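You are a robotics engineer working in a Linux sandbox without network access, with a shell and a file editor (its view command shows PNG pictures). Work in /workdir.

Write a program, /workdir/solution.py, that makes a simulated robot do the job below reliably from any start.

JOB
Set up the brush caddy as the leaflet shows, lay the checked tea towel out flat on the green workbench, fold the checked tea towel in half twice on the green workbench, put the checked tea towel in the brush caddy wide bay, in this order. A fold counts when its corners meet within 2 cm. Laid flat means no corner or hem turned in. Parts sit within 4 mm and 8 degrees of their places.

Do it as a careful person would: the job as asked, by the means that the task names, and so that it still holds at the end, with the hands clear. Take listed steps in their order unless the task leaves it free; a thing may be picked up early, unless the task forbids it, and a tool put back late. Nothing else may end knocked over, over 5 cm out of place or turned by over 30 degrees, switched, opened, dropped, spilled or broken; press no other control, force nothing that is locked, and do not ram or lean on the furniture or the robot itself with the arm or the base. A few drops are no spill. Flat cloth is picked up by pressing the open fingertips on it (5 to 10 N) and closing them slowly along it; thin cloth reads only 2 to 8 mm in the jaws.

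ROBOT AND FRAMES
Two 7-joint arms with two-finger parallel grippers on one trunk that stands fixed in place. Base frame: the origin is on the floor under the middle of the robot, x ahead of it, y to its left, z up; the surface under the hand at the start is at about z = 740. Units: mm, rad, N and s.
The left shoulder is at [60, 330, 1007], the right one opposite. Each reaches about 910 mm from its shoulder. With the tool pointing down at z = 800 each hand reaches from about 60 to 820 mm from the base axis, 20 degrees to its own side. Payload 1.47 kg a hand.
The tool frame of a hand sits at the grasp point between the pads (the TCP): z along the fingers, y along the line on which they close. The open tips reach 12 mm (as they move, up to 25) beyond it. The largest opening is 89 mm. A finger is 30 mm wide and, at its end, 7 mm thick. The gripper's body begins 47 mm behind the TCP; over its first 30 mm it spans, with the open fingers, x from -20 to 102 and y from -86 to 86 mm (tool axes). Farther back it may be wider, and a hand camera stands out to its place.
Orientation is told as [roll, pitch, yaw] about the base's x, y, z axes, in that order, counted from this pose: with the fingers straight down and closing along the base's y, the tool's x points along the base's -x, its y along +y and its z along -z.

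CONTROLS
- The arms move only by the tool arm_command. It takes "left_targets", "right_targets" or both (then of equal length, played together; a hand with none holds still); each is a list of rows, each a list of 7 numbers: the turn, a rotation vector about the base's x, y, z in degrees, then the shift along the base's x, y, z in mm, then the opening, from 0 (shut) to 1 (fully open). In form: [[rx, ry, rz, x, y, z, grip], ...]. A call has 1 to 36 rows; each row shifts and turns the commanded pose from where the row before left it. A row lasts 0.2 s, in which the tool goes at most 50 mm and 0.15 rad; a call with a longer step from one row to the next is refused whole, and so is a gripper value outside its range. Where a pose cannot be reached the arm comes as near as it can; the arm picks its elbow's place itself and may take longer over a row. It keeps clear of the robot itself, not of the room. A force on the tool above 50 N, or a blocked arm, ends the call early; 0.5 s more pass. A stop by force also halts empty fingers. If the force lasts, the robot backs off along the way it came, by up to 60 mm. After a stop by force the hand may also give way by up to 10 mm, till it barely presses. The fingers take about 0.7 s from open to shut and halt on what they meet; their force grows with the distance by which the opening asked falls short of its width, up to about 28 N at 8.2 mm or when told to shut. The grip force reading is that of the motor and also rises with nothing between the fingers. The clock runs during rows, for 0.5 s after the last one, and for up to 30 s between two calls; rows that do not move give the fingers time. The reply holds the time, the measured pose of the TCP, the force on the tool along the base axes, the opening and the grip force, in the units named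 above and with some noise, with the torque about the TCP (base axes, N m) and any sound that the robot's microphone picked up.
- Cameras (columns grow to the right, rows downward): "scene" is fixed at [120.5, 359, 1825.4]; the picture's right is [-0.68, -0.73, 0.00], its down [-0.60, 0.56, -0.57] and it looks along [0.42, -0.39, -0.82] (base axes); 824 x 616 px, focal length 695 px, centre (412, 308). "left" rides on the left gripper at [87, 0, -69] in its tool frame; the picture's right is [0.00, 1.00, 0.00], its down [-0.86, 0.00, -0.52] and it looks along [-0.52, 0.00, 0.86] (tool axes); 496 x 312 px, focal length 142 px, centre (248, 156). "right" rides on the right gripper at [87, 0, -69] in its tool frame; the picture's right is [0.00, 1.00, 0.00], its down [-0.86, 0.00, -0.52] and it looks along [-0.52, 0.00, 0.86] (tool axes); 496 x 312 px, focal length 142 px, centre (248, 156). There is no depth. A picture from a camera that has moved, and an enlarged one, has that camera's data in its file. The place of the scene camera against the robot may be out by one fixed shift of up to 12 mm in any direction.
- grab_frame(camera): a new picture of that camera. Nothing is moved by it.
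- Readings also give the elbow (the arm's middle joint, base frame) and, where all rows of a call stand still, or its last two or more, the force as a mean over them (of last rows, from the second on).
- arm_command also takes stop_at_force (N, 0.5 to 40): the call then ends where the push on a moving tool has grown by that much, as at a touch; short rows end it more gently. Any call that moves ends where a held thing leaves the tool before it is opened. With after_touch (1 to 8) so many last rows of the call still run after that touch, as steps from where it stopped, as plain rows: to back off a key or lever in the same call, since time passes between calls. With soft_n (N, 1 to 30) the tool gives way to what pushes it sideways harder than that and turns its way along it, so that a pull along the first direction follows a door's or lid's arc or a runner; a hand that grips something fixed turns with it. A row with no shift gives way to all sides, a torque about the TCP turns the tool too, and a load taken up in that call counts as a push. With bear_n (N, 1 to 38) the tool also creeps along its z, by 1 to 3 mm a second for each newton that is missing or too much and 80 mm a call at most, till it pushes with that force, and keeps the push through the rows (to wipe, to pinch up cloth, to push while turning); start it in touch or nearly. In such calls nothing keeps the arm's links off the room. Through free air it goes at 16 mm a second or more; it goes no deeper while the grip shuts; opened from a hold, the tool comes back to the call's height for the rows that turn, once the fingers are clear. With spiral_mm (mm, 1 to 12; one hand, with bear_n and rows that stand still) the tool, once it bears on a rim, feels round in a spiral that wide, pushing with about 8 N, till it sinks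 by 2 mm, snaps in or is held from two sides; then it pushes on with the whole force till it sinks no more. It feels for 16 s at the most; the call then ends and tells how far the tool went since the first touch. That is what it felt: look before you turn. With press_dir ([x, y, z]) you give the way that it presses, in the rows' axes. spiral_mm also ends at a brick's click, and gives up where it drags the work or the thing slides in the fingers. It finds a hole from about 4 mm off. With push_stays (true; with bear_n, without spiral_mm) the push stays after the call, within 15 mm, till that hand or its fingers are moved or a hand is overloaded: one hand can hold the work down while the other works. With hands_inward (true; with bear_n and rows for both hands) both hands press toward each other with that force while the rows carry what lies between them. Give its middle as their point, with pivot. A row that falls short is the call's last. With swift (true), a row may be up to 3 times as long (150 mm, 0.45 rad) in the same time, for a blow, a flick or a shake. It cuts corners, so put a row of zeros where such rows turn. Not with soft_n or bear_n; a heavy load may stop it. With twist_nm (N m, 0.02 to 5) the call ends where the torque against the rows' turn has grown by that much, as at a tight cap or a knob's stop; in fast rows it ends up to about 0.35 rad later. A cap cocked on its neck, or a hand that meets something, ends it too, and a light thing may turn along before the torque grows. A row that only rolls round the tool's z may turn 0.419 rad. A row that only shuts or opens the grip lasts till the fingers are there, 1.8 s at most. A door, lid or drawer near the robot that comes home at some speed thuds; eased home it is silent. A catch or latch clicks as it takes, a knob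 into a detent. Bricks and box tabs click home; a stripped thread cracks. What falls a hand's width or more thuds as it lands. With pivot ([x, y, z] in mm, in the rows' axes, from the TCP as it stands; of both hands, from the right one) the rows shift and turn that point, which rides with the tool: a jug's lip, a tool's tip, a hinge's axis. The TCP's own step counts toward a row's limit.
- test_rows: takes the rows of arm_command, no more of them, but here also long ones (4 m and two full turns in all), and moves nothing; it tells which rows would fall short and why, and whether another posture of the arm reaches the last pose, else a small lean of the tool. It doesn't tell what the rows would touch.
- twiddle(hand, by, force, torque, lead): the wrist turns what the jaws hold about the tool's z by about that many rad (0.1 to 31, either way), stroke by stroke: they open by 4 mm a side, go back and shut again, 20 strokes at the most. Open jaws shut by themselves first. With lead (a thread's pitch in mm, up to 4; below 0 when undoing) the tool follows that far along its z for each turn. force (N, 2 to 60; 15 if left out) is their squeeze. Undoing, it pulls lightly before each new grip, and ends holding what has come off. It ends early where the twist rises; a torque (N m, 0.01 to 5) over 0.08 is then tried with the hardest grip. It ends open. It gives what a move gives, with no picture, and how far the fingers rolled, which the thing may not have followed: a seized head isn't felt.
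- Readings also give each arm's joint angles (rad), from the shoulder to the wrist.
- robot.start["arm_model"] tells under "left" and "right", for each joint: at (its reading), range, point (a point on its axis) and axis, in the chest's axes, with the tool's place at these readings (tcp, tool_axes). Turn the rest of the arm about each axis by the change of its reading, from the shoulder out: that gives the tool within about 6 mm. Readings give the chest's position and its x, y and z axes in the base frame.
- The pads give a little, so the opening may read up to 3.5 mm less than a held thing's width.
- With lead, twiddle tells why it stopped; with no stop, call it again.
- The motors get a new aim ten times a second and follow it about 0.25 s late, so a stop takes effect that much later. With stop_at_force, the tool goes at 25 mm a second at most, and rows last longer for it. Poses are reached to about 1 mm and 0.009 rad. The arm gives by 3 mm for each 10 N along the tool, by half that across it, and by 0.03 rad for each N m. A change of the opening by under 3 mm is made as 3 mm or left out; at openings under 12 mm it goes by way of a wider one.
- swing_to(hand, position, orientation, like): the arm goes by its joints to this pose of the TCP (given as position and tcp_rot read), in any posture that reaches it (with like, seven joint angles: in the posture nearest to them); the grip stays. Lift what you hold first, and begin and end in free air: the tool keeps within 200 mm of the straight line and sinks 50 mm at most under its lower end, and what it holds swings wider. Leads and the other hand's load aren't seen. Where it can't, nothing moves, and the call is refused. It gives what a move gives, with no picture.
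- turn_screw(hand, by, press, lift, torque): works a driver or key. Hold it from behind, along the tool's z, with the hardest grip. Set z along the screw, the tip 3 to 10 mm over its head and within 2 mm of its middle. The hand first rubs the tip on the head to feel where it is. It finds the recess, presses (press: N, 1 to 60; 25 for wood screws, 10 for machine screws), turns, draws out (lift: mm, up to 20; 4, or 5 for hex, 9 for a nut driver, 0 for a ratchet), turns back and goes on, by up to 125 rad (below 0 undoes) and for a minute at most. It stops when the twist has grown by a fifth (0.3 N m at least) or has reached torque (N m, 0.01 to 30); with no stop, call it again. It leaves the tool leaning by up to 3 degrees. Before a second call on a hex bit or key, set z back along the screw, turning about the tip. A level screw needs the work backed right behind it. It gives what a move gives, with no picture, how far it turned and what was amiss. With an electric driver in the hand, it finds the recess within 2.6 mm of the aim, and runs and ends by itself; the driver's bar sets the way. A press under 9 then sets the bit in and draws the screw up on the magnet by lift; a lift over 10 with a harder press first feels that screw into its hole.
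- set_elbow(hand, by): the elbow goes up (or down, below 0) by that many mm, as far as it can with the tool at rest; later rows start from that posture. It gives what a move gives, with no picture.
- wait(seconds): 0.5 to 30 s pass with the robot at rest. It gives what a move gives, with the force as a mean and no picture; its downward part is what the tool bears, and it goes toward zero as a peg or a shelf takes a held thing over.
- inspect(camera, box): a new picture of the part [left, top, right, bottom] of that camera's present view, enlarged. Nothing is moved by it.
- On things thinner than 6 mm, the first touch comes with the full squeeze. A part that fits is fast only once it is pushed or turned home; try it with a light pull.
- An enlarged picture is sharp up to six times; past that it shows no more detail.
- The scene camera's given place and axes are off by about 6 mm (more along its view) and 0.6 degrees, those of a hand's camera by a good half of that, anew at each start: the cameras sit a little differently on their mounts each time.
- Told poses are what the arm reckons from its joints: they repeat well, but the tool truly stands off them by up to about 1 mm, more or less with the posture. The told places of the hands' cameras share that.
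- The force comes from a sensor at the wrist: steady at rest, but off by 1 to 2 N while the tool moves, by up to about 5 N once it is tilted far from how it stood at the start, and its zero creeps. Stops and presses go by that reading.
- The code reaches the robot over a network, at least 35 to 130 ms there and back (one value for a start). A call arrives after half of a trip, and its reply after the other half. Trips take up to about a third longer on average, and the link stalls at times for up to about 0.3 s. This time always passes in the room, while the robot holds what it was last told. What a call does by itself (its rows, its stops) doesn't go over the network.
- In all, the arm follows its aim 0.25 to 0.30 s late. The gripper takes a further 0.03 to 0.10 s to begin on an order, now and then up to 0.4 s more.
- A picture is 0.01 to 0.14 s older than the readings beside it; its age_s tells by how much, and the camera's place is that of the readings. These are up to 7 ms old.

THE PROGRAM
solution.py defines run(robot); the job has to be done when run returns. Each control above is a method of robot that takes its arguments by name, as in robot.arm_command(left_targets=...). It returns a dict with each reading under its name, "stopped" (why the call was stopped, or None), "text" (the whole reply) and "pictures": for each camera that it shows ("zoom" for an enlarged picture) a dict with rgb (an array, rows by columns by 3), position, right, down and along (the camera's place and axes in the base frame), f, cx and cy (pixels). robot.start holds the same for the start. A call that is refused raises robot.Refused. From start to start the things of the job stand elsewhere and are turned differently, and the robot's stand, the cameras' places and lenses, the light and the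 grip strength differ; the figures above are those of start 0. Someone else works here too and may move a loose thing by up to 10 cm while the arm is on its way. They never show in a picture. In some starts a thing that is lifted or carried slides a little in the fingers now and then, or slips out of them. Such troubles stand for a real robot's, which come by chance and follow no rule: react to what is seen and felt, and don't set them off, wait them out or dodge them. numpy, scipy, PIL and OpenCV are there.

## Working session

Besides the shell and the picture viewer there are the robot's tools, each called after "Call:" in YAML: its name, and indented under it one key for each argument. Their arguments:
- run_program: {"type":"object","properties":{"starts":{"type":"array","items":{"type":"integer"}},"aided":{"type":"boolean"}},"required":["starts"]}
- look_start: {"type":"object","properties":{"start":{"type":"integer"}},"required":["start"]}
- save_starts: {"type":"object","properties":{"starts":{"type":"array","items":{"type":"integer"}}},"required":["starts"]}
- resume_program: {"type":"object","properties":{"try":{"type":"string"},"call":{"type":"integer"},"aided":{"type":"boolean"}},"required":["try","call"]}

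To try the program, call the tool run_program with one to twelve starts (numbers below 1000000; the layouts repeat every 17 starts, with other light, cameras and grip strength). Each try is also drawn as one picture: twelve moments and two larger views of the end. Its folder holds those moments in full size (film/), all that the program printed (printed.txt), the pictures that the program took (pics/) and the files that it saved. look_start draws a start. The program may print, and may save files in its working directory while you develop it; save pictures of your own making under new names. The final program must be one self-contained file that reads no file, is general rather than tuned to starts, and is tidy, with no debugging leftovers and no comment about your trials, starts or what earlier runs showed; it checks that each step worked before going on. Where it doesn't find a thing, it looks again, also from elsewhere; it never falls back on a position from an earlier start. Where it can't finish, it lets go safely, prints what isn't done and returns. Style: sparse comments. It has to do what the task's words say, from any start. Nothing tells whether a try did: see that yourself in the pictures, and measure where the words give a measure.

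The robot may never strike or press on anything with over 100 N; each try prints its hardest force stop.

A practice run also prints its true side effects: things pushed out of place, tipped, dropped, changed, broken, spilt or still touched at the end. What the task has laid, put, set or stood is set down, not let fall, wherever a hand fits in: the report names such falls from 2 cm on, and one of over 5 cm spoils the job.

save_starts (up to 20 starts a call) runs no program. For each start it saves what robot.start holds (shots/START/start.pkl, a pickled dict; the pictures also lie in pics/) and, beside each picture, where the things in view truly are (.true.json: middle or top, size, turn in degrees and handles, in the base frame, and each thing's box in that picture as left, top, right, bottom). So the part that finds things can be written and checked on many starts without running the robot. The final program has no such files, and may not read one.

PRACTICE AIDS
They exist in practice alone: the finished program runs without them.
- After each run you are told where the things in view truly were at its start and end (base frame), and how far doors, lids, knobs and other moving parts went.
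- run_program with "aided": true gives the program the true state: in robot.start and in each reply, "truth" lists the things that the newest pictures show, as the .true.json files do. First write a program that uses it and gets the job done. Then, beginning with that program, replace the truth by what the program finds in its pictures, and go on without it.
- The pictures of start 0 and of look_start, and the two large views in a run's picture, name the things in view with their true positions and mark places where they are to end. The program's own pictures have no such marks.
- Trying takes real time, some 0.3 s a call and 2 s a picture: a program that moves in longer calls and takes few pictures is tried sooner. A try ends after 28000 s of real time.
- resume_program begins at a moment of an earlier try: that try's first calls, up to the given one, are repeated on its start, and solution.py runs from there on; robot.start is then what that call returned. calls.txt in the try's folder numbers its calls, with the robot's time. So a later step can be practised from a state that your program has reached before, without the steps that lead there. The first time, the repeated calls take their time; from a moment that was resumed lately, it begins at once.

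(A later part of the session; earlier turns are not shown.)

Call:
run_program:
  starts: [0,1,2,3,4,6,7,8,10,13,14,15]
  aided: true

```text
start 0: the program ran to its end; ended at 942 s after 716 calls; force stops 0; side effects: none; picture: runs/077_start0/film.png
truly, at the start (base frame, mm): brush caddy middle [373.0, -60.0, 760.0], turned -93.0 degrees; caddy handle middle [628.0, -101.0, 791.0], turned -89.0 degrees; red tube middle [538.0, 24.0, 783.0], turned -89.0 degrees; red stencil brush middle [593.0, -25.0, 811.0], turned -89.0 degrees; paste stick middle [549.0, -78.0, 787.0], turned -89.0 degrees; yellow tube middle [539.0, -26.0, 783.0], turned -89.0 degrees; yellow stencil brush middle [591.0, 75.0, 811.0], turned -89.0 degrees; paste stick middle [573.0, -131.0, 787.0], turned -131.0 degrees; blue tube middle [695.0, 72.0, 754.0], turned -91.0 degrees; blue stencil brush middle [592.0, 25.0, 811.0], turned -89.0 degrees; paste stick middle [555.0, -242.0, 752.0], turned -175.0 degrees; checked tea towel middle [547.0, -355.0, 762.0], its own corners [[506.0, -242.0, 741.0], [490.0, -346.0, 741.0], [536.0, -460.0, 741.0], [560.0, -295.0, 748.0]], 20% lying open; green workbench top [648.0, -298.0, 740.0], turned -90.0 degrees; brush caddy wide bay top [376.0, -5.0, 748.0], turned -93.0 degrees; brush board middle [579.0, -50.0, 758.0], turned -89.0 degrees; small yellow t-shirt middle [519.0, 437.0, 772.0], its own corners (two of the hem, then the upper outer ends) [[428.0, 407.0, 746.0], [515.0, 399.0, 742.0], [593.0, 366.0, 743.0], [487.0, 532.0, 741.0]], the middle of its top edge [608.0, 483.0, 747.0], 23% lying open
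truly, at the end (base frame, mm): brush caddy middle [375.0, 20.0, 760.0], turned -93.0 degrees; caddy handle middle [373.0, -26.0, 793.0], turned 177.0 degrees; red tube middle [431.0, -60.0, 785.0], turned 46.0 degrees; red stencil brush middle [430.0, -59.0, 827.0], turned -74.0 degrees; paste stick middle [306.0, -100.0, 789.0], turned -119.0 degrees; yellow tube middle [371.0, -56.0, 785.0], turned -13.0 degrees; yellow stencil brush middle [371.0, -56.0, 827.0], turned -119.0 degrees; paste stick middle [369.0, -104.0, 789.0], turned 139.0 degrees; blue tube middle [311.0, -52.0, 785.0], turned 138.0 degrees; blue stencil brush middle [309.0, -50.0, 827.0], turned -134.0 degrees; paste stick middle [427.0, -108.0, 789.0], turned 22.0 degrees; checked tea towel middle [421.0, -412.0, 744.0], its own corners [[515.0, -237.0, 742.0], [305.0, -269.0, 745.0], [312.0, -582.0, 741.0], [550.0, -493.0, 741.0]], 76% lying open; green workbench top [648.0, -298.0, 740.0], turned -90.0 degrees; brush caddy wide bay top [378.0, 75.0, 748.0], turned -93.0 degrees; brush board middle [579.0, -50.0, 758.0], turned -89.0 degrees
LEFT []
Looking again: the towel is out of reach.
Looking again: the towel is out of reach.
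Looking again: the towel is out of reach.
Looking again: the towel is out of reach.
Looking again: the towel is out of reach.
Looking again: the towel is out of reach.
Looking again: the towel is out of reach.
Looking again: the towel is out of reach.
Looking again: the towel is out of reach.
Looking again: the towel is out of reach.
Looking again: the towel is out of reach.
Looking again: the towel is out of reach.
Looking again: the towel is out of reach.
Looking again: the towel is out of reach.
Looking again: the towel is out of reach.
Looking again: the towel is out of reach.
Looking again: the towel is out of reach.
Looking again: the towel is out of reach.
Looking again: the towel is out of reach.
Looking again: the towel is out of reach.
Looking again: the towel is out of reach.
Looking again: the towel is out of reach.
Looking again: the towel is out of reach.
Looking again: the towel is out of reach.
Looking again: the towel is out of reach.
Looking again: the towel is out of reach.
Looking again: the towel is out of reach.
Looking again: the towel is out of reach.
Looking again: the towel is out of reach.
Looking again: the towel is out of reach.
Looking again: the towel is out of reach.
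FAILED Failed('the towel does not lie flat')

start 1: the program ran to its end; ended at 1087 s after 637 calls; force stops 0; side effects: none; picture: runs/077_start1/film.png
truly, at the start (base frame, mm): brush caddy middle [334.0, -55.0, 760.0], turned -93.0 degrees; caddy handle middle [581.0, -160.0, 791.0], turned -90.0 degrees; red tube middle [493.0, -33.0, 783.0], turned -90.0 degrees; red stencil brush middle [547.0, -83.0, 811.0], turned -90.0 degrees; paste stick middle [503.0, -136.0, 787.0], turned -90.0 degrees; yellow tube middle [493.0, -83.0, 783.0], turned -90.0 degrees; yellow stencil brush middle [547.0, 17.0, 811.0], turned -90.0 degrees; paste stick middle [547.0, -209.0, 787.0], turned -32.0 degrees; blue tube middle [627.0, 70.0, 754.0], turned -51.0 degrees; blue stencil brush middle [547.0, -33.0, 811.0], turned -90.0 degrees; paste stick middle [527.0, -301.0, 752.0], turned -179.0 degrees; checked tea towel middle [369.0, -456.0, 766.0], its own corners [[366.0, -346.0, 741.0], [330.0, -458.0, 742.0], [370.0, -567.0, 741.0], [374.0, -387.0, 781.0]], 18% lying open; green workbench top [598.0, -348.0, 740.0], turned -90.0 degrees; brush caddy wide bay top [337.0, 0.0, 748.0], turned -93.0 degrees; small yellow t-shirt middle [469.0, 387.0, 772.0], its own corners (two of the hem, then the upper outer ends) [[378.0, 357.0, 746.0], [465.0, 349.0, 742.0], [543.0, 316.0, 743.0], [437.0, 482.0, 741.0]], the middle of its top edge [558.0, 433.0, 747.0], 23% lying open; brush board middle [533.0, -108.0, 758.0], turned -90.0 degrees
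truly, at the end (base frame, mm): brush caddy middle [332.0, 20.0, 760.0], turned -93.0 degrees; caddy handle middle [329.0, -26.0, 793.0], turned 177.0 degrees; red tube middle [388.0, -60.0, 785.0], turned 45.0 degrees; red stencil brush middle [388.0, -60.0, 827.0], turned -74.0 degrees; paste stick middle [265.0, -101.0, 789.0], turned -120.0 degrees; yellow tube middle [328.0, -57.0, 785.0], turned -15.0 degrees; yellow stencil brush middle [326.0, -55.0, 827.0], turned -119.0 degrees; paste stick middle [386.0, -109.0, 789.0], turned -107.0 degrees; blue tube middle [268.0, -53.0, 785.0], turned -144.0 degrees; blue stencil brush middle [266.0, -51.0, 827.0], turned -105.0 degrees; paste stick middle [327.0, -105.0, 789.0], turned 3.0 degrees; checked tea towel middle [433.0, -424.0, 752.0], its own corners [[468.0, -536.0, 745.0], [443.0, -512.0, 750.0], [461.0, -511.0, 745.0], [475.0, -253.0, 756.0]], 29% lying open; green workbench top [598.0, -348.0, 740.0], turned -90.0 degrees; brush caddy wide bay top [335.0, 75.0, 748.0], turned -93.0 degrees; brush board middle [532.0, -39.0, 758.0], turned -90.0 degrees; caddy leaflet middle [783.0, -318.0, 873.0], turned -92.0 degrees
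LEFT []
Looking again: the hands did not get to their places.
Looking again: the hands did not get to their places.
Looking again: the hands did not get to their places.
FAILED Failed('the towel does not lie flat')

start 2: the program ran to its end; ended at 1054 s after 643 calls; force stops 0; side effects: none; picture: runs/077_start2/film.png
truly, at the start (base frame, mm): brush caddy middle [332.0, -84.0, 760.0], turned -94.0 degrees; caddy handle middle [583.0, -126.0, 791.0], turned -88.0 degrees; red tube middle [491.0, -3.0, 783.0], turned -88.0 degrees; red stencil brush middle [546.0, -51.0, 811.0], turned -88.0 degrees; paste stick middle [515.0, -102.0, 787.0], turned -134.0 degrees; yellow tube middle [492.0, -53.0, 783.0], turned -88.0 degrees; yellow stencil brush middle [543.0, 49.0, 811.0], turned -88.0 degrees; paste stick middle [506.0, -157.0, 787.0], turned -88.0 degrees; blue tube middle [647.0, 35.0, 754.0], turned -89.0 degrees; blue stencil brush middle [545.0, -1.0, 811.0], turned -88.0 degrees; paste stick middle [473.0, -315.0, 781.0], turned -117.0 degrees; checked tea towel middle [397.0, -476.0, 761.0], its own corners [[375.0, -360.0, 741.0], [356.0, -478.0, 741.0], [386.0, -593.0, 741.0], [409.0, -405.0, 761.0]], 20% lying open; green workbench top [598.0, -348.0, 740.0], turned -90.0 degrees; brush caddy wide bay top [336.0, -29.0, 748.0], turned -94.0 degrees; caddy leaflet middle [734.0, -432.0, 873.0], turned -86.0 degrees; brush board middle [533.0, -76.0, 758.0], turned -88.0 degrees
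truly, at the end (base frame, mm): brush caddy middle [334.0, 22.0, 760.0], turned -94.0 degrees; caddy handle middle [331.0, -24.0, 793.0], turned 176.0 degrees; red tube middle [388.0, -58.0, 785.0], turned 47.0 degrees; red stencil brush middle [386.0, -59.0, 827.0], turned -73.0 degrees; paste stick middle [264.0, -97.0, 789.0], turned -150.0 degrees; yellow tube middle [329.0, -54.0, 785.0], turned 1.0 degrees; yellow stencil brush middle [330.0, -53.0, 827.0], turned -118.0 degrees; paste stick middle [326.0, -103.0, 789.0], turned -118.0 degrees; blue tube middle [268.0, -49.0, 785.0], turned -68.0 degrees; blue stencil brush middle [268.0, -48.0, 827.0], turned -104.0 degrees; paste stick middle [385.0, -108.0, 789.0], turned 168.0 degrees; checked tea towel middle [409.0, -396.0, 751.0], its own corners [[479.0, -252.0, 741.0], [432.0, -517.0, 743.0], [433.0, -532.0, 745.0], [423.0, -284.0, 749.0]], 33% lying open; green workbench top [598.0, -348.0, 740.0], turned -90.0 degrees; brush caddy wide bay top [338.0, 77.0, 748.0], turned -94.0 degrees; caddy leaflet middle [734.0, -432.0, 873.0], turned -86.0 degrees; brush board middle [533.0, -38.0, 758.0], turned -88.0 degrees
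LEFT []
Looking again: the hands did not get to their places.
Looking again: the hands did not get to their places.
Looking again: the hands did not get to their places.
FAILED Failed('the towel does not lie flat')

start 3: the program ran to its end; ended at 1000 s after 576 calls; force stops 0; side effects: none; picture: runs/077_start3/film.png
truly, at the start (base frame, mm): brush caddy middle [335.0, -114.0, 760.0], turned -89.0 degrees; caddy handle middle [578.0, -140.0, 791.0], turned -93.0 degrees; red tube middle [496.0, -10.0, 783.0], turned -93.0 degrees; red stencil brush middle [548.0, -62.0, 811.0], turned -93.0 degrees; paste stick middle [597.0, 36.0, 787.0], turned 62.0 degrees; yellow tube middle [494.0, -60.0, 783.0], turned -93.0 degrees; yellow stencil brush middle [552.0, 38.0, 811.0], turned -93.0 degrees; paste stick middle [533.0, -120.0, 787.0], turned 26.0 degrees; blue tube middle [533.0, -229.0, 783.0], turned 145.0 degrees; blue stencil brush middle [550.0, -12.0, 811.0], turned -93.0 degrees; paste stick middle [473.0, -302.0, 781.0], turned 68.0 degrees; checked tea towel middle [395.0, -482.0, 762.0], its own corners [[369.0, -366.0, 741.0], [351.0, -477.0, 741.0], [389.0, -580.0, 741.0], [406.0, -409.0, 747.0]], 18% lying open; green workbench top [598.0, -348.0, 740.0], turned -90.0 degrees; brush caddy wide bay top [334.0, -59.0, 748.0], turned -89.0 degrees; brush board middle [533.0, -86.0, 758.0], turned -93.0 degrees; small yellow t-shirt middle [469.0, 387.0, 772.0], its own corners (two of the hem, then the upper outer ends) [[378.0, 357.0, 746.0], [465.0, 349.0, 742.0], [543.0, 316.0, 743.0], [437.0, 482.0, 741.0]], the middle of its top edge [558.0, 433.0, 747.0], 23% lying open
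truly, at the end (base frame, mm): brush caddy middle [337.0, 17.0, 760.0], turned -88.0 degrees; caddy handle middle [338.0, -29.0, 793.0], turned -178.0 degrees; red tube middle [400.0, -57.0, 785.0], turned 43.0 degrees; red stencil brush middle [399.0, -57.0, 827.0], turned -78.0 degrees; paste stick middle [281.0, -109.0, 789.0], turned 17.0 degrees; yellow tube middle [340.0, -59.0, 785.0], turned -17.0 degrees; yellow stencil brush middle [341.0, -59.0, 827.0], turned -123.0 degrees; paste stick middle [341.0, -110.0, 789.0], turned -79.0 degrees; blue tube middle [280.0, -60.0, 785.0], turned 161.0 degrees; blue stencil brush middle [281.0, -61.0, 827.0], turned -107.0 degrees; paste stick middle [402.0, -107.0, 789.0], turned 8.0 degrees; checked tea towel middle [399.0, -392.0, 749.0], its own corners [[286.0, -292.0, 759.0], [389.0, -351.0, 741.0], [400.0, -492.0, 756.0], [412.0, -538.0, 757.0]], 41% lying open; green workbench top [598.0, -348.0, 740.0], turned -90.0 degrees; brush caddy wide bay top [336.0, 72.0, 748.0], turned -88.0 degrees; brush board middle [525.0, -40.0, 758.0], turned -90.0 degrees; caddy leaflet middle [761.0, -262.0, 873.0], turned -80.0 degrees
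LEFT []
Looking again: the hands did not get to their places.
FAILED Failed('the towel does not lie flat')

start 4: the program ran to its end; ended at 943 s after 555 calls; force stops 0; side effects: none; picture: runs/077_start4/film.png
truly, at the start (base frame, mm): brush caddy middle [385.0, -44.0, 760.0], turned -87.0 degrees; caddy handle middle [638.0, -50.0, 791.0], turned -91.0 degrees; red tube middle [553.0, 78.0, 783.0], turned -91.0 degrees; red stencil brush middle [606.0, 27.0, 811.0], turned -91.0 degrees; paste stick middle [567.0, -82.0, 787.0], turned 87.0 degrees; yellow tube middle [552.0, 28.0, 783.0], turned -91.0 degrees; yellow stencil brush middle [608.0, 127.0, 811.0], turned -91.0 degrees; paste stick middle [598.0, -132.0, 787.0], turned -86.0 degrees; blue tube middle [652.0, 114.0, 783.0], turned -35.0 degrees; blue stencil brush middle [607.0, 77.0, 811.0], turned -91.0 degrees; paste stick middle [546.0, -270.0, 781.0], turned -51.0 degrees; checked tea towel middle [530.0, -431.0, 764.0], its own corners [[520.0, -322.0, 741.0], [489.0, -436.0, 741.0], [532.0, -534.0, 741.0], [507.0, -369.0, 771.0]], 16% lying open; green workbench top [648.0, -248.0, 740.0], turned -90.0 degrees; brush caddy wide bay top [383.0, 11.0, 748.0], turned -87.0 degrees; brush board middle [592.0, 3.0, 758.0], turned -91.0 degrees; small yellow t-shirt middle [519.0, 487.0, 772.0], its own corners (two of the hem, then the upper outer ends) [[428.0, 457.0, 746.0], [515.0, 449.0, 742.0], [593.0, 416.0, 743.0], [487.0, 582.0, 741.0]], the middle of its top edge [608.0, 533.0, 747.0], 23% lying open
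truly, at the end (base frame, mm): brush caddy middle [386.0, 19.0, 760.0], turned -87.0 degrees; caddy handle middle [388.0, -27.0, 793.0], turned -177.0 degrees; red tube middle [449.0, -54.0, 785.0], turned 43.0 degrees; red stencil brush middle [449.0, -53.0, 827.0], turned -76.0 degrees; paste stick middle [331.0, -108.0, 789.0], turned 56.0 degrees; yellow tube middle [390.0, -57.0, 785.0], turned -16.0 degrees; yellow stencil brush middle [388.0, -56.0, 827.0], turned -137.0 degrees; paste stick middle [453.0, -102.0, 789.0], turned -161.0 degrees; blue tube middle [330.0, -60.0, 785.0], turned -96.0 degrees; blue stencil brush middle [328.0, -58.0, 827.0], turned -136.0 degrees; paste stick middle [392.0, -105.0, 789.0], turned -125.0 degrees; checked tea towel middle [458.0, -396.0, 742.0], its own corners [[310.0, -550.0, 747.0], [325.0, -275.0, 759.0], [607.0, -238.0, 747.0], [614.0, -527.0, 757.0]], 97% lying open; green workbench top [648.0, -248.0, 740.0], turned -90.0 degrees; brush caddy wide bay top [383.0, 74.0, 748.0], turned -87.0 degrees; brush board middle [592.0, 3.0, 758.0], turned -92.0 degrees; caddy leaflet middle [830.0, -194.0, 873.0], turned -75.0 degrees
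LEFT []
FAILED Failed('the towel does not lie flat')

start 6: the program ran to its end; ended at 1096 s after 602 calls; force stops 0; side effects: none; picture: runs/077_start6/film.png
truly, at the start (base frame, mm): brush caddy middle [344.0, -123.0, 760.0], turned -94.0 degrees; caddy handle middle [595.0, -183.0, 791.0], turned -87.0 degrees; red tube middle [500.0, -61.0, 783.0], turned -87.0 degrees; red stencil brush middle [557.0, -108.0, 811.0], turned -87.0 degrees; paste stick middle [505.0, -157.0, 787.0], turned -67.0 degrees; yellow tube middle [503.0, -111.0, 783.0], turned -87.0 degrees; yellow stencil brush middle [551.0, -8.0, 811.0], turned -87.0 degrees; paste stick middle [588.0, -4.0, 787.0], turned 82.0 degrees; blue tube middle [497.0, -11.0, 783.0], turned -87.0 degrees; blue stencil brush middle [554.0, -58.0, 811.0], turned -87.0 degrees; paste stick middle [496.0, -329.0, 781.0], turned -145.0 degrees; checked tea towel middle [468.0, -423.0, 764.0], its own corners [[427.0, -321.0, 741.0], [417.0, -426.0, 741.0], [457.0, -519.0, 741.0], [458.0, -352.0, 766.0]], 18% lying open; green workbench top [598.0, -348.0, 740.0], turned -90.0 degrees; brush caddy wide bay top [347.0, -68.0, 748.0], turned -94.0 degrees; brush board middle [544.0, -133.0, 758.0], turned -87.0 degrees; small yellow t-shirt middle [469.0, 387.0, 772.0], its own corners (two of the hem, then the upper outer ends) [[378.0, 357.0, 746.0], [465.0, 349.0, 742.0], [543.0, 316.0, 743.0], [437.0, 482.0, 741.0]], the middle of its top edge [558.0, 433.0, 747.0], 23% lying open
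truly, at the end (base frame, mm): brush caddy middle [344.0, 21.0, 760.0], turned -94.0 degrees; caddy handle middle [342.0, -25.0, 793.0], turned 176.0 degrees; red tube middle [399.0, -59.0, 785.0], turned 48.0 degrees; red stencil brush middle [397.0, -59.0, 827.0], turned -101.0 degrees; paste stick middle [335.0, -103.0, 789.0], turned -158.0 degrees; yellow tube middle [338.0, -55.0, 785.0], turned -12.0 degrees; yellow stencil brush middle [337.0, -55.0, 827.0], turned -118.0 degrees; paste stick middle [275.0, -100.0, 789.0], turned 37.0 degrees; blue tube middle [280.0, -50.0, 785.0], turned -178.0 degrees; blue stencil brush middle [277.0, -50.0, 827.0], turned -102.0 degrees; paste stick middle [394.0, -106.0, 789.0], turned 140.0 degrees; checked tea towel middle [451.0, -379.0, 752.0], its own corners [[478.0, -460.0, 741.0], [475.0, -262.0, 750.0], [488.0, -277.0, 741.0], [451.0, -544.0, 763.0]], 28% lying open; green workbench top [598.0, -348.0, 740.0], turned -90.0 degrees; brush caddy wide bay top [348.0, 76.0, 748.0], turned -94.0 degrees; brush board middle [546.0, -39.0, 758.0], turned -89.0 degrees; caddy leaflet middle [748.0, -299.0, 873.0], turned -84.0 degrees
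LEFT []
Looking again: the hands did not get to their places.
Looking again: the hands did not get to their places.
FAILED Failed('the towel does not lie flat')

start 7: the program ran to its end; ended at 980 s after 559 calls; force stops 0; side effects: none; picture: runs/077_start7/film.png
truly, at the start (base frame, mm): brush caddy middle [371.0, -101.0, 761.0], turned -92.0 degrees; caddy handle middle [633.0, -92.0, 791.0], turned -88.0 degrees; red tube middle [637.0, 95.0, 783.0], turned -5.0 degrees; red stencil brush middle [596.0, -16.0, 811.0], turned -88.0 degrees; paste stick middle [529.0, -88.0, 787.0], turned -86.0 degrees; yellow tube middle [542.0, -18.0, 783.0], turned -88.0 degrees; yellow stencil brush middle [592.0, 84.0, 811.0], turned -88.0 degrees; paste stick middle [597.0, -88.0, 787.0], turned 92.0 degrees; blue tube middle [538.0, 82.0, 783.0], turned -88.0 degrees; blue stencil brush middle [594.0, 34.0, 811.0], turned -88.0 degrees; paste stick middle [543.0, -276.0, 781.0], turned 168.0 degrees; checked tea towel middle [437.0, -359.0, 763.0], its own corners [[466.0, -254.0, 740.0], [408.0, -361.0, 741.0], [436.0, -459.0, 741.0], [380.0, -380.0, 753.0]], 16% lying open; green workbench top [648.0, -298.0, 740.0], turned -90.0 degrees; brush caddy wide bay top [373.0, -46.0, 749.0], turned -92.0 degrees; small yellow t-shirt middle [519.0, 437.0, 772.0], its own corners (two of the hem, then the upper outer ends) [[428.0, 407.0, 746.0], [515.0, 398.0, 742.0], [594.0, 366.0, 743.0], [487.0, 532.0, 741.0]], the middle of its top edge [608.0, 483.0, 747.0], 23% lying open; brush board middle [583.0, -41.0, 758.0], turned -88.0 degrees
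truly, at the end (base frame, mm): brush caddy middle [371.0, 16.0, 760.0], turned -91.0 degrees; caddy handle middle [369.0, -30.0, 793.0], turned 179.0 degrees; red tube middle [429.0, -61.0, 785.0], turned -48.0 degrees; red stencil brush middle [425.0, -61.0, 827.0], turned -101.0 degrees; paste stick middle [307.0, -108.0, 789.0], turned -116.0 degrees; yellow tube middle [369.0, -60.0, 785.0], turned 31.0 degrees; yellow stencil brush middle [370.0, -59.0, 827.0], turned -117.0 degrees; paste stick middle [427.0, -110.0, 789.0], turned 18.0 degrees; blue tube middle [309.0, -58.0, 785.0], turned 33.0 degrees; blue stencil brush middle [309.0, -57.0, 827.0], turned -132.0 degrees; paste stick middle [367.0, -110.0, 789.0], turned 93.0 degrees; checked tea towel middle [473.0, -418.0, 742.0], its own corners [[601.0, -252.0, 743.0], [598.0, -529.0, 741.0], [354.0, -589.0, 753.0], [309.0, -302.0, 741.0]], 89% lying open; green workbench top [648.0, -298.0, 740.0], turned -90.0 degrees; brush caddy wide bay top [372.0, 71.0, 748.0], turned -91.0 degrees; brush board middle [584.0, -41.0, 758.0], turned -88.0 degrees; caddy leaflet middle [821.0, -213.0, 873.0], turned -80.0 degrees
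LEFT []
FAILED Failed('the towel does not lie flat')

start 8: the program ran to its end; ended at 1019 s after 611 calls; force stops 0; side effects: none; picture: runs/077_start8/film.png
truly, at the start (base frame, mm): brush caddy middle [382.0, -82.0, 760.0], turned -86.0 degrees; caddy handle middle [631.0, -110.0, 791.0], turned -90.0 degrees; red tube middle [543.0, 17.0, 783.0], turned -90.0 degrees; red stencil brush middle [597.0, -33.0, 811.0], turned -90.0 degrees; paste stick middle [589.0, -85.0, 787.0], turned 156.0 degrees; yellow tube middle [543.0, -33.0, 783.0], turned -90.0 degrees; yellow stencil brush middle [597.0, 67.0, 811.0], turned -90.0 degrees; paste stick middle [553.0, -138.0, 787.0], turned -90.0 degrees; blue tube middle [703.0, 74.0, 754.0], turned -96.0 degrees; blue stencil brush middle [597.0, 17.0, 811.0], turned -90.0 degrees; paste stick middle [567.0, -261.0, 781.0], turned 5.0 degrees; checked tea towel middle [468.0, -439.0, 761.0], its own corners [[432.0, -319.0, 741.0], [421.0, -436.0, 741.0], [453.0, -550.0, 741.0], [480.0, -382.0, 742.0]], 20% lying open; green workbench top [648.0, -298.0, 740.0], turned -90.0 degrees; brush caddy wide bay top [379.0, -27.0, 748.0], turned -86.0 degrees; small yellow t-shirt middle [519.0, 437.0, 772.0], its own corners (two of the hem, then the upper outer ends) [[428.0, 407.0, 746.0], [515.0, 399.0, 742.0], [593.0, 366.0, 743.0], [487.0, 532.0, 741.0]], the middle of its top edge [608.0, 483.0, 747.0], 23% lying open; brush board middle [583.0, -58.0, 758.0], turned -90.0 degrees
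truly, at the end (base frame, mm): brush caddy middle [383.0, 21.0, 760.0], turned -86.0 degrees; caddy handle middle [387.0, -24.0, 793.0], turned -176.0 degrees; red tube middle [447.0, -51.0, 785.0], turned 136.0 degrees; red stencil brush middle [447.0, -51.0, 827.0], turned -74.0 degrees; paste stick middle [330.0, -106.0, 789.0], turned 81.0 degrees; yellow tube middle [388.0, -55.0, 785.0], turned -13.0 degrees; yellow stencil brush middle [388.0, -55.0, 827.0], turned -120.0 degrees; paste stick middle [451.0, -101.0, 789.0], turned -165.0 degrees; blue tube middle [328.0, -58.0, 785.0], turned -144.0 degrees; blue stencil brush middle [328.0, -57.0, 827.0], turned -105.0 degrees; paste stick middle [391.0, -103.0, 789.0], turned -84.0 degrees; checked tea towel middle [377.0, -392.0, 750.0], its own corners [[320.0, -496.0, 741.0], [395.0, -399.0, 743.0], [356.0, -469.0, 750.0], [353.0, -253.0, 787.0]], 34% lying open; green workbench top [648.0, -298.0, 740.0], turned -90.0 degrees; brush caddy wide bay top [379.0, 76.0, 748.0], turned -86.0 degrees; brush board middle [582.0, -41.0, 758.0], turned -90.0 degrees
LEFT []
FAILED Failed('the towel does not lie flat')

start 10: the program ran to its end; ended at 1059 s after 628 calls; force stops 0; side effects: none; picture: runs/077_start10/film.png
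truly, at the start (base frame, mm): brush caddy middle [330.0, -152.0, 760.0], turned -88.0 degrees; caddy handle middle [581.0, -210.0, 791.0], turned -90.0 degrees; red tube middle [540.0, -183.0, 783.0], turned -33.0 degrees; red stencil brush middle [547.0, -133.0, 811.0], turned -90.0 degrees; paste stick middle [586.0, -17.0, 787.0], turned 156.0 degrees; yellow tube middle [652.0, -35.0, 754.0], turned 95.0 degrees; yellow stencil brush middle [547.0, -33.0, 811.0], turned -90.0 degrees; paste stick middle [503.0, -238.0, 787.0], turned -90.0 degrees; blue tube middle [493.0, -33.0, 783.0], turned -90.0 degrees; blue stencil brush middle [547.0, -83.0, 811.0], turned -90.0 degrees; paste stick middle [517.0, -416.0, 781.0], turned 28.0 degrees; checked tea towel middle [475.0, -541.0, 763.0], its own corners [[434.0, -424.0, 741.0], [423.0, -546.0, 741.0], [454.0, -649.0, 743.0], [475.0, -495.0, 777.0]], 21% lying open; green workbench top [598.0, -398.0, 740.0], turned -90.0 degrees; brush caddy wide bay top [327.0, -97.0, 748.0], turned -88.0 degrees; brush board middle [533.0, -158.0, 758.0], turned -90.0 degrees; small yellow t-shirt middle [469.0, 337.0, 772.0], its own corners (two of the hem, then the upper outer ends) [[378.0, 307.0, 746.0], [465.0, 299.0, 742.0], [543.0, 266.0, 743.0], [437.0, 432.0, 741.0]], the middle of its top edge [558.0, 383.0, 747.0], 23% lying open
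truly, at the end (base frame, mm): brush caddy middle [329.0, 19.0, 760.0], turned -88.0 degrees; caddy handle middle [331.0, -26.0, 793.0], turned -178.0 degrees; red tube middle [392.0, -55.0, 785.0], turned 131.0 degrees; red stencil brush middle [390.0, -54.0, 827.0], turned -87.0 degrees; paste stick middle [274.0, -107.0, 789.0], turned 114.0 degrees; yellow tube middle [332.0, -57.0, 785.0], turned 126.0 degrees; yellow stencil brush middle [331.0, -57.0, 827.0], turned -120.0 degrees; paste stick middle [392.0, -102.0, 789.0], turned -165.0 degrees; blue tube middle [272.0, -59.0, 785.0], turned 15.0 degrees; blue stencil brush middle [270.0, -60.0, 827.0], turned -120.0 degrees; paste stick middle [332.0, -106.0, 789.0], turned -33.0 degrees; checked tea towel middle [377.0, -464.0, 753.0], its own corners [[435.0, -649.0, 741.0], [359.0, -520.0, 754.0], [349.0, -247.0, 743.0], [351.0, -460.0, 747.0]], 39% lying open; green workbench top [598.0, -398.0, 740.0], turned -90.0 degrees; brush caddy wide bay top [327.0, 74.0, 748.0], turned -88.0 degrees; brush board middle [532.0, -39.0, 758.0], turned -90.0 degrees; small yellow t-shirt middle [469.0, 337.0, 772.0], its own corners (two of the hem, then the upper outer ends) [[378.0, 307.0, 746.0], [465.0, 299.0, 742.0], [543.0, 266.0, 743.0], [437.0, 432.0, 741.0]], the middle of its top edge [558.0, 383.0, 747.0], 23% lying open
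Looking again: the paste stick slipped out.
LEFT []
Looking again: the hands did not get to their places.
Looking again: the hands did not get to their places.
FAILED Failed('the towel does not lie flat')

start 13: the program ran to its end; ended at 1013 s after 587 calls; force stops 0; side effects: none; picture: runs/077_start13/film.png
truly, at the start (base frame, mm): brush caddy middle [430.0, -126.0, 760.0], turned 87.0 degrees; caddy handle middle [681.0, -160.0, 791.0], turned -90.0 degrees; red tube middle [593.0, -33.0, 783.0], turned -90.0 degrees; red stencil brush middle [647.0, -83.0, 811.0], turned -90.0 degrees; paste stick middle [576.0, -111.0, 787.0], turned -172.0 degrees; yellow tube middle [647.0, -231.0, 783.0], turned -91.0 degrees; yellow stencil brush middle [647.0, 17.0, 811.0], turned -90.0 degrees; paste stick middle [581.0, -224.0, 787.0], turned 119.0 degrees; blue tube middle [593.0, 17.0, 783.0], turned -90.0 degrees; blue stencil brush middle [647.0, -33.0, 811.0], turned -90.0 degrees; paste stick middle [603.0, -383.0, 781.0], turned 27.0 degrees; checked tea towel middle [566.0, -444.0, 762.0], its own corners [[559.0, -327.0, 741.0], [524.0, -436.0, 741.0], [550.0, -545.0, 741.0], [552.0, -392.0, 774.0]], 18% lying open; green workbench top [698.0, -348.0, 740.0], turned -90.0 degrees; brush caddy wide bay top [427.0, -181.0, 748.0], turned 87.0 degrees; brush board middle [633.0, -108.0, 758.0], turned -90.0 degrees; small yellow t-shirt middle [569.0, 387.0, 772.0], its own corners (two of the hem, then the upper outer ends) [[478.0, 357.0, 746.0], [565.0, 349.0, 742.0], [643.0, 316.0, 743.0], [537.0, 482.0, 741.0]], the middle of its top edge [658.0, 433.0, 747.0], 23% lying open
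truly, at the end (base frame, mm): brush caddy middle [431.0, 19.0, 760.0], turned 87.0 degrees; caddy handle middle [433.0, 65.0, 793.0], turned 177.0 degrees; red tube middle [375.0, 98.0, 785.0], turned 45.0 degrees; red stencil brush middle [374.0, 98.0, 827.0], turned -60.0 degrees; paste stick middle [377.0, 147.0, 789.0], turned -127.0 degrees; yellow tube middle [435.0, 96.0, 785.0], turned -62.0 degrees; yellow stencil brush middle [433.0, 96.0, 827.0], turned -106.0 degrees; paste stick middle [498.0, 142.0, 789.0], turned 164.0 degrees; blue tube middle [495.0, 93.0, 785.0], turned 179.0 degrees; blue stencil brush middle [496.0, 94.0, 827.0], turned -75.0 degrees; paste stick middle [438.0, 146.0, 789.0], turned 101.0 degrees; checked tea towel middle [421.0, -293.0, 754.0], its own corners [[385.0, -239.0, 745.0], [366.0, -339.0, 741.0], [531.0, -408.0, 741.0], [375.0, -333.0, 741.0]], 25% lying open; green workbench top [698.0, -348.0, 740.0], turned -90.0 degrees; brush caddy wide bay top [428.0, -36.0, 748.0], turned 87.0 degrees; brush board middle [632.0, -39.0, 758.0], turned -90.0 degrees
LEFT []
FAILED Failed('the towel does not lie flat')

start 14: the program ran to its end; ended at 1166 s after 697 calls; force stops 0; side effects: none; picture: runs/077_start14/film.png
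truly, at the start (base frame, mm): brush caddy middle [431.0, -206.0, 760.0], turned -87.0 degrees; caddy handle middle [689.0, -199.0, 791.0], turned -91.0 degrees; red tube middle [603.0, -70.0, 783.0], turned -91.0 degrees; red stencil brush middle [656.0, -121.0, 811.0], turned -91.0 degrees; paste stick middle [651.0, -292.0, 787.0], turned -180.0 degrees; yellow tube middle [602.0, -120.0, 783.0], turned -91.0 degrees; yellow stencil brush middle [658.0, -21.0, 811.0], turned -91.0 degrees; paste stick middle [610.0, -225.0, 787.0], turned -91.0 degrees; blue tube middle [604.0, -20.0, 783.0], turned -91.0 degrees; blue stencil brush middle [657.0, -71.0, 811.0], turned -91.0 degrees; paste stick middle [610.0, -337.0, 752.0], turned -175.0 degrees; checked tea towel middle [594.0, -505.0, 760.0], its own corners [[564.0, -395.0, 741.0], [547.0, -505.0, 741.0], [591.0, -603.0, 741.0], [581.0, -440.0, 764.0]], 19% lying open; green workbench top [698.0, -398.0, 740.0], turned -90.0 degrees; brush caddy wide bay top [428.0, -151.0, 748.0], turned -87.0 degrees; small yellow t-shirt middle [569.0, 337.0, 772.0], its own corners (two of the hem, then the upper outer ends) [[478.0, 307.0, 746.0], [565.0, 299.0, 742.0], [643.0, 266.0, 743.0], [537.0, 432.0, 741.0]], the middle of its top edge [658.0, 383.0, 747.0], 23% lying open; brush board middle [642.0, -146.0, 758.0], turned -91.0 degrees
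truly, at the end (base frame, mm): brush caddy middle [431.0, -205.0, 760.0], turned -87.0 degrees; caddy handle middle [434.0, -251.0, 793.0], turned -177.0 degrees; red tube middle [495.0, -277.0, 785.0], turned 89.0 degrees; red stencil brush middle [495.0, -277.0, 827.0], turned -105.0 degrees; paste stick middle [498.0, -325.0, 789.0], turned 121.0 degrees; yellow tube middle [435.0, -281.0, 785.0], turned 46.0 degrees; yellow stencil brush middle [434.0, -281.0, 827.0], turned -121.0 degrees; paste stick middle [439.0, -329.0, 789.0], turned -180.0 degrees; blue tube middle [376.0, -285.0, 785.0], turned 162.0 degrees; blue stencil brush middle [374.0, -286.0, 827.0], turned -91.0 degrees; paste stick middle [379.0, -333.0, 789.0], turned 74.0 degrees; checked tea towel middle [418.0, -146.0, 756.0], its own corners [[346.0, -218.0, 758.0], [376.0, -221.0, 752.0], [347.0, -222.0, 752.0], [347.0, -218.0, 756.0]], 24% lying open; green workbench top [698.0, -398.0, 740.0], turned -90.0 degrees; brush caddy wide bay top [428.0, -150.0, 748.0], turned -87.0 degrees; brush board middle [641.0, -148.0, 758.0], turned -91.0 degrees; small yellow t-shirt middle [569.0, 337.0, 772.0], its own corners (two of the hem, then the upper outer ends) [[478.0, 307.0, 746.0], [565.0, 299.0, 742.0], [643.0, 266.0, 743.0], [537.0, 432.0, 741.0]], the middle of its top edge [658.0, 383.0, 747.0], 23% lying open
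LEFT []
flat 0.98 [295, 432, 305, 316, 424, 294] [8, 1, 1, 4]
fold1 321 150 0.51 [20, 322, 316, 302, 296, 6] [1, 2, 2, 1]
spin 323 150 0.5 [20, 320, 315, 300, 295, 6] [1, 2, 3, 1]
fold2 170 161 0.27 [34, 11, 8, 23, 27, 4] [7, 1, 3, 5]
before 0.27 [34, 10, 7, 24, 28, 4] [7, 1, 3, 5]
stowed 0.24 [31, 7, 2, 29, 29, 6] [18, 12, 12, 16]

start 15: the program ran to its end; ended at 1214 s after 756 calls; force stops 0; side effects: none; picture: runs/077_start15/film.png
truly, at the start (base frame, mm): brush caddy middle [335.0, -107.0, 760.0], turned -85.0 degrees; caddy handle middle [581.0, -210.0, 791.0], turned -90.0 degrees; red tube middle [493.0, -83.0, 783.0], turned -90.0 degrees; red stencil brush middle [547.0, -133.0, 811.0], turned -90.0 degrees; paste stick middle [503.0, -186.0, 787.0], turned -90.0 degrees; yellow tube middle [493.0, -133.0, 783.0], turned -90.0 degrees; yellow stencil brush middle [547.0, -33.0, 811.0], turned -90.0 degrees; paste stick middle [526.0, -267.0, 787.0], turned -132.0 degrees; blue tube middle [493.0, -33.0, 783.0], turned -90.0 degrees; blue stencil brush middle [547.0, -83.0, 811.0], turned -90.0 degrees; paste stick middle [491.0, -461.0, 781.0], turned -45.0 degrees; checked tea towel middle [427.0, -458.0, 767.0], its own corners [[428.0, -340.0, 741.0], [414.0, -465.0, 741.0], [470.0, -546.0, 741.0], [354.0, -422.0, 743.0]], 19% lying open; green workbench top [598.0, -398.0, 740.0], turned -90.0 degrees; brush caddy wide bay top [330.0, -53.0, 748.0], turned -85.0 degrees; caddy leaflet middle [754.0, -270.0, 873.0], turned -102.0 degrees; small yellow t-shirt middle [469.0, 337.0, 772.0], its own corners (two of the hem, then the upper outer ends) [[378.0, 307.0, 746.0], [465.0, 299.0, 742.0], [543.0, 266.0, 743.0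], [437.0, 432.0, 741.0]], the middle of its top edge [558.0, 383.0, 747.0], 23% lying open
truly, at the end (base frame, mm): brush caddy middle [332.0, 25.0, 760.0], turned -85.0 degrees; caddy handle middle [336.0, -21.0, 793.0], turned -175.0 degrees; red tube middle [399.0, -46.0, 785.0], turned 46.0 degrees; red stencil brush middle [399.0, -44.0, 827.0], turned -73.0 degrees; paste stick middle [284.0, -106.0, 789.0], turned -164.0 degrees; yellow tube middle [339.0, -51.0, 785.0], turned -14.0 degrees; yellow stencil brush middle [339.0, -50.0, 827.0], turned -118.0 degrees; paste stick middle [343.0, -99.0, 789.0], turned 139.0 degrees; blue tube middle [278.0, -57.0, 785.0], turned 180.0 degrees; blue stencil brush middle [278.0, -57.0, 827.0], turned -104.0 degrees; paste stick middle [401.0, -94.0, 789.0], turned -89.0 degrees; checked tea towel middle [380.0, -409.0, 755.0], its own corners [[458.0, -265.0, 741.0], [338.0, -323.0, 753.0], [428.0, -477.0, 752.0], [428.0, -502.0, 747.0]], 30% lying open; green workbench top [598.0, -398.0, 740.0], turned -90.0 degrees; brush caddy wide bay top [327.0, 80.0, 748.0], turned -85.0 degrees; brush board middle [536.0, -40.0, 758.0], turned -91.0 degrees; caddy leaflet middle [754.0, -270.0, 873.0], turned -102.0 degrees
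Looking again: the handle does not go in.
Looking again: the handle does not go in.
LEFT []
Looking again: the hands did not get to their places.
Looking again: the hands did not get to their places.
FAILED Failed('the towel does not lie flat')
```

```bash
cd /workdir; cat seq.py; for s in 0 1 2 3 4 6 7 8 10 13 14 15; do echo -n "$s: "; awk '/^MARK/{printf "%s ",$2} /^TROUBLE/{printf "[!%s] ",$NF} /^TOWEL/{n=split($0,a,"]] "); split(a[2],b," "); printf "%s ",b[1]}' runs/077_start$s/log.txt | cut -c1-420; echo; done; grep -B8 -m1 "TROUBLE" runs/077_start1/log.txt | cut -c1-420
```

```text
import sys,glob,cv2,numpy as np
"""seq.py run 'start:from-to ...' size"""
rows=[]; S=int(sys.argv[3]) if len(sys.argv)>3 else 330
for spec in sys.argv[2].split():
    s,r=spec.split(':'); a,b=map(int,r.split('-')); ims=[]
    for k in range(a,b+1):
        im=cv2.imread(f'runs/{sys.argv[1]}_start{s}/top{k:02d}.png')
        if im is None: continue
        im=im[-450:,:450]; c=np.zeros((450,450,3),np.uint8); c[-im.shape[0]:,:im.shape[1]]=im; ims.append(cv2.resize(c,(S,S),interpolation=cv2.INTER_AREA))
    if not ims: continue
    cv2.putText(ims[0],s+':'+str(a),(2,16),0,.6,(255,255,255),2); rows.append(ims)
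N=max(map(len,rows))
cv2.imwrite('tmp/m.png',np.vstack([np.hstack(r+[r[0]*0]*(N-len(r))) for r in rows]))
0: 0.2 kite 0.45 tri 0.55 open 0.85 far 0.91 near 0.91 far 0.91 turn 0.91 far 0.93 turn 0.8 comb 0.76 far [!reach] 0.76 far [!reach] 0.76 far [!reach] 0.76 far [!reach] 0.76 far [!reach] 0.76 far [!reach] 0.76 far [!reach] 0.76 far [!reach] 0.76 far [!reach] 0.76 far [!reach] 0.76 far [!reach] 0.76 far [!reach] 0.76 far [!reach] 0.76 far [!reach] 0.76 far [!reach] 0.76 far [!reach] 0.76 far [!reach] 0.76 far [!reach] 0.

1: 0.18 kite 0.4 kite 0.35 kite 0.33 kite 0.4 tri 0.38 open [!places] 0.26 kite 0.35 kite 0.32 tri 0.4 open [!places] 0.27 kite 0.38 kite 0.48 kite 0.51 tri 0.47 open [!places] 

2: 0.2 kite 0.49 tri 0.47 open [!places] 0.32 kite 0.43 kite 0.25 kite 0.27 kite 0.21 kite 0.35 kite 0.33 kite 0.39 tri [!places] 0.19 kite 0.27 kite 0.41 tri 0.5 open [!places] 

3: 0.18 kite 0.26 kite 0.33 kite 0.37 tri 0.36 open [!places] 0.37 kite 0.38 kite 0.44 kite 0.42 kite 0.45 kite 0.4 kite 0.27 kite 0.27 kite 0.34 kite 0.42 kite 

4: 0.16 kite 0.34 kite 0.5 tri 0.47 open 0.88 far 0.94 comb 0.61 kite 0.46 tri 0.41 open 0.87 far 0.96 comb 0.72 far 0.96 comb 0.71 far 

6: 0.18 kite 0.47 tri 0.49 open [!places] 0.33 kite 0.31 kite 0.29 kite 0.37 kite 0.35 kite 0.26 kite 0.27 kite 0.37 kite 0.28 kite 0.41 kite 0.38 tri 0.46 open [!places] 

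7: 0.18 kite 0.42 kite 0.34 kite 0.47 kite 0.45 tri 0.44 open 0.89 far 0.91 turn 0.88 comb 0.64 kite 0.4 tri 0.47 open 0.87 far 

8: 0.2 kite 0.38 tri 0.43 open 0.8 far 0.9 turn 0.89 comb 0.67 far 0.86 comb 0.64 kite 0.35 kite 0.43 tri 0.38 open 0.65 far 0.7 comb 0.51 kite 

10: [!out] 0.21 kite 0.47 tri 0.46 open [!places] 0.3 kite 0.38 kite 0.33 kite 0.31 kite 0.33 kite 0.34 kite 0.36 tri 0.37 open [!places] 0.23 kite 0.31 kite 0.31 kite 

13: 0.18 kite 0.42 tri 0.49 open 0.46 kite 0.21 kite 0.26 kite 0.27 kite 0.29 kite 0.43 tri 0.48 open 0.71 far 0.76 comb 0.54 kite 0.36 kite 

14: 0.19 kite 0.24 kite 0.24 kite 0.29 kite 0.37 kite 0.45 tri 0.42 open 0.61 kite 0.41 tri 0.37 open 0.85 far 0.92 near 0.98 fold1 0.51 spin 0.5 fold2 0.27 0.27 restore 0.27 stow 0.24 

15: [!in] [!in] 0.19 kite 0.39 kite 0.35 kite 0.41 kite 0.32 kite 0.25 kite 0.38 kite 0.32 tri 0.47 open [!places] 0.37 kite 0.41 kite 0.42 kite 0.34 kite 0.37 kite 0.32 tri 0.42 open [!places] 

DUET [(True, 11), (True, 9)] 91.34
DUET [(True, 19), (True, 20)] 82.84
DUET [(True, 24), (True, 24)] 72.18
DUET [(True, 25), (True, 25)] 72.18
DUET [(True, 25), (True, 25)] 72.18
DUET [(True, 25), (True, 27)] 76.21
   . 694.7 rt1160 l 17 [204.8, -263.1, 1085.9] y65 l24 j3 0.5 F [-1.0, -1.2, -1.4] g 3.6 25.0  left hand out of reach, approached as far as the arm can: row 8 (row 8: the arm would meet the other arm; short by 13.0 mm and 0.035 rad)
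   . 694.7 rt1160 r 17 [191.7, -477.2, 1085.9] y115 l25 j3 0.3 F [-0.3, 1.8, -0.4] g 2.4 25.5  left hand out of reach, approached as far as the arm can: row 8 (row 8: the arm would meet the other arm; short by 13.0 mm and 0.035 rad)
TROUBLE the hands did not get to their places
```

```bash
cd /workdir; python3 seq.py 077 "0:2-9 4:3-10 4:9-16 7:5-12 8:2-9 14:6-13" 250
```

```text
[ WARN:0@0.144] global loadsave.cpp:275 findDecoder imread_('runs/077_start4/top15.png'): can't open/read file: check file path/integrity
[ WARN:0@0.144] global loadsave.cpp:275 findDecoder imread_('runs/077_start4/top16.png'): can't open/read file: check file path/integrity
```

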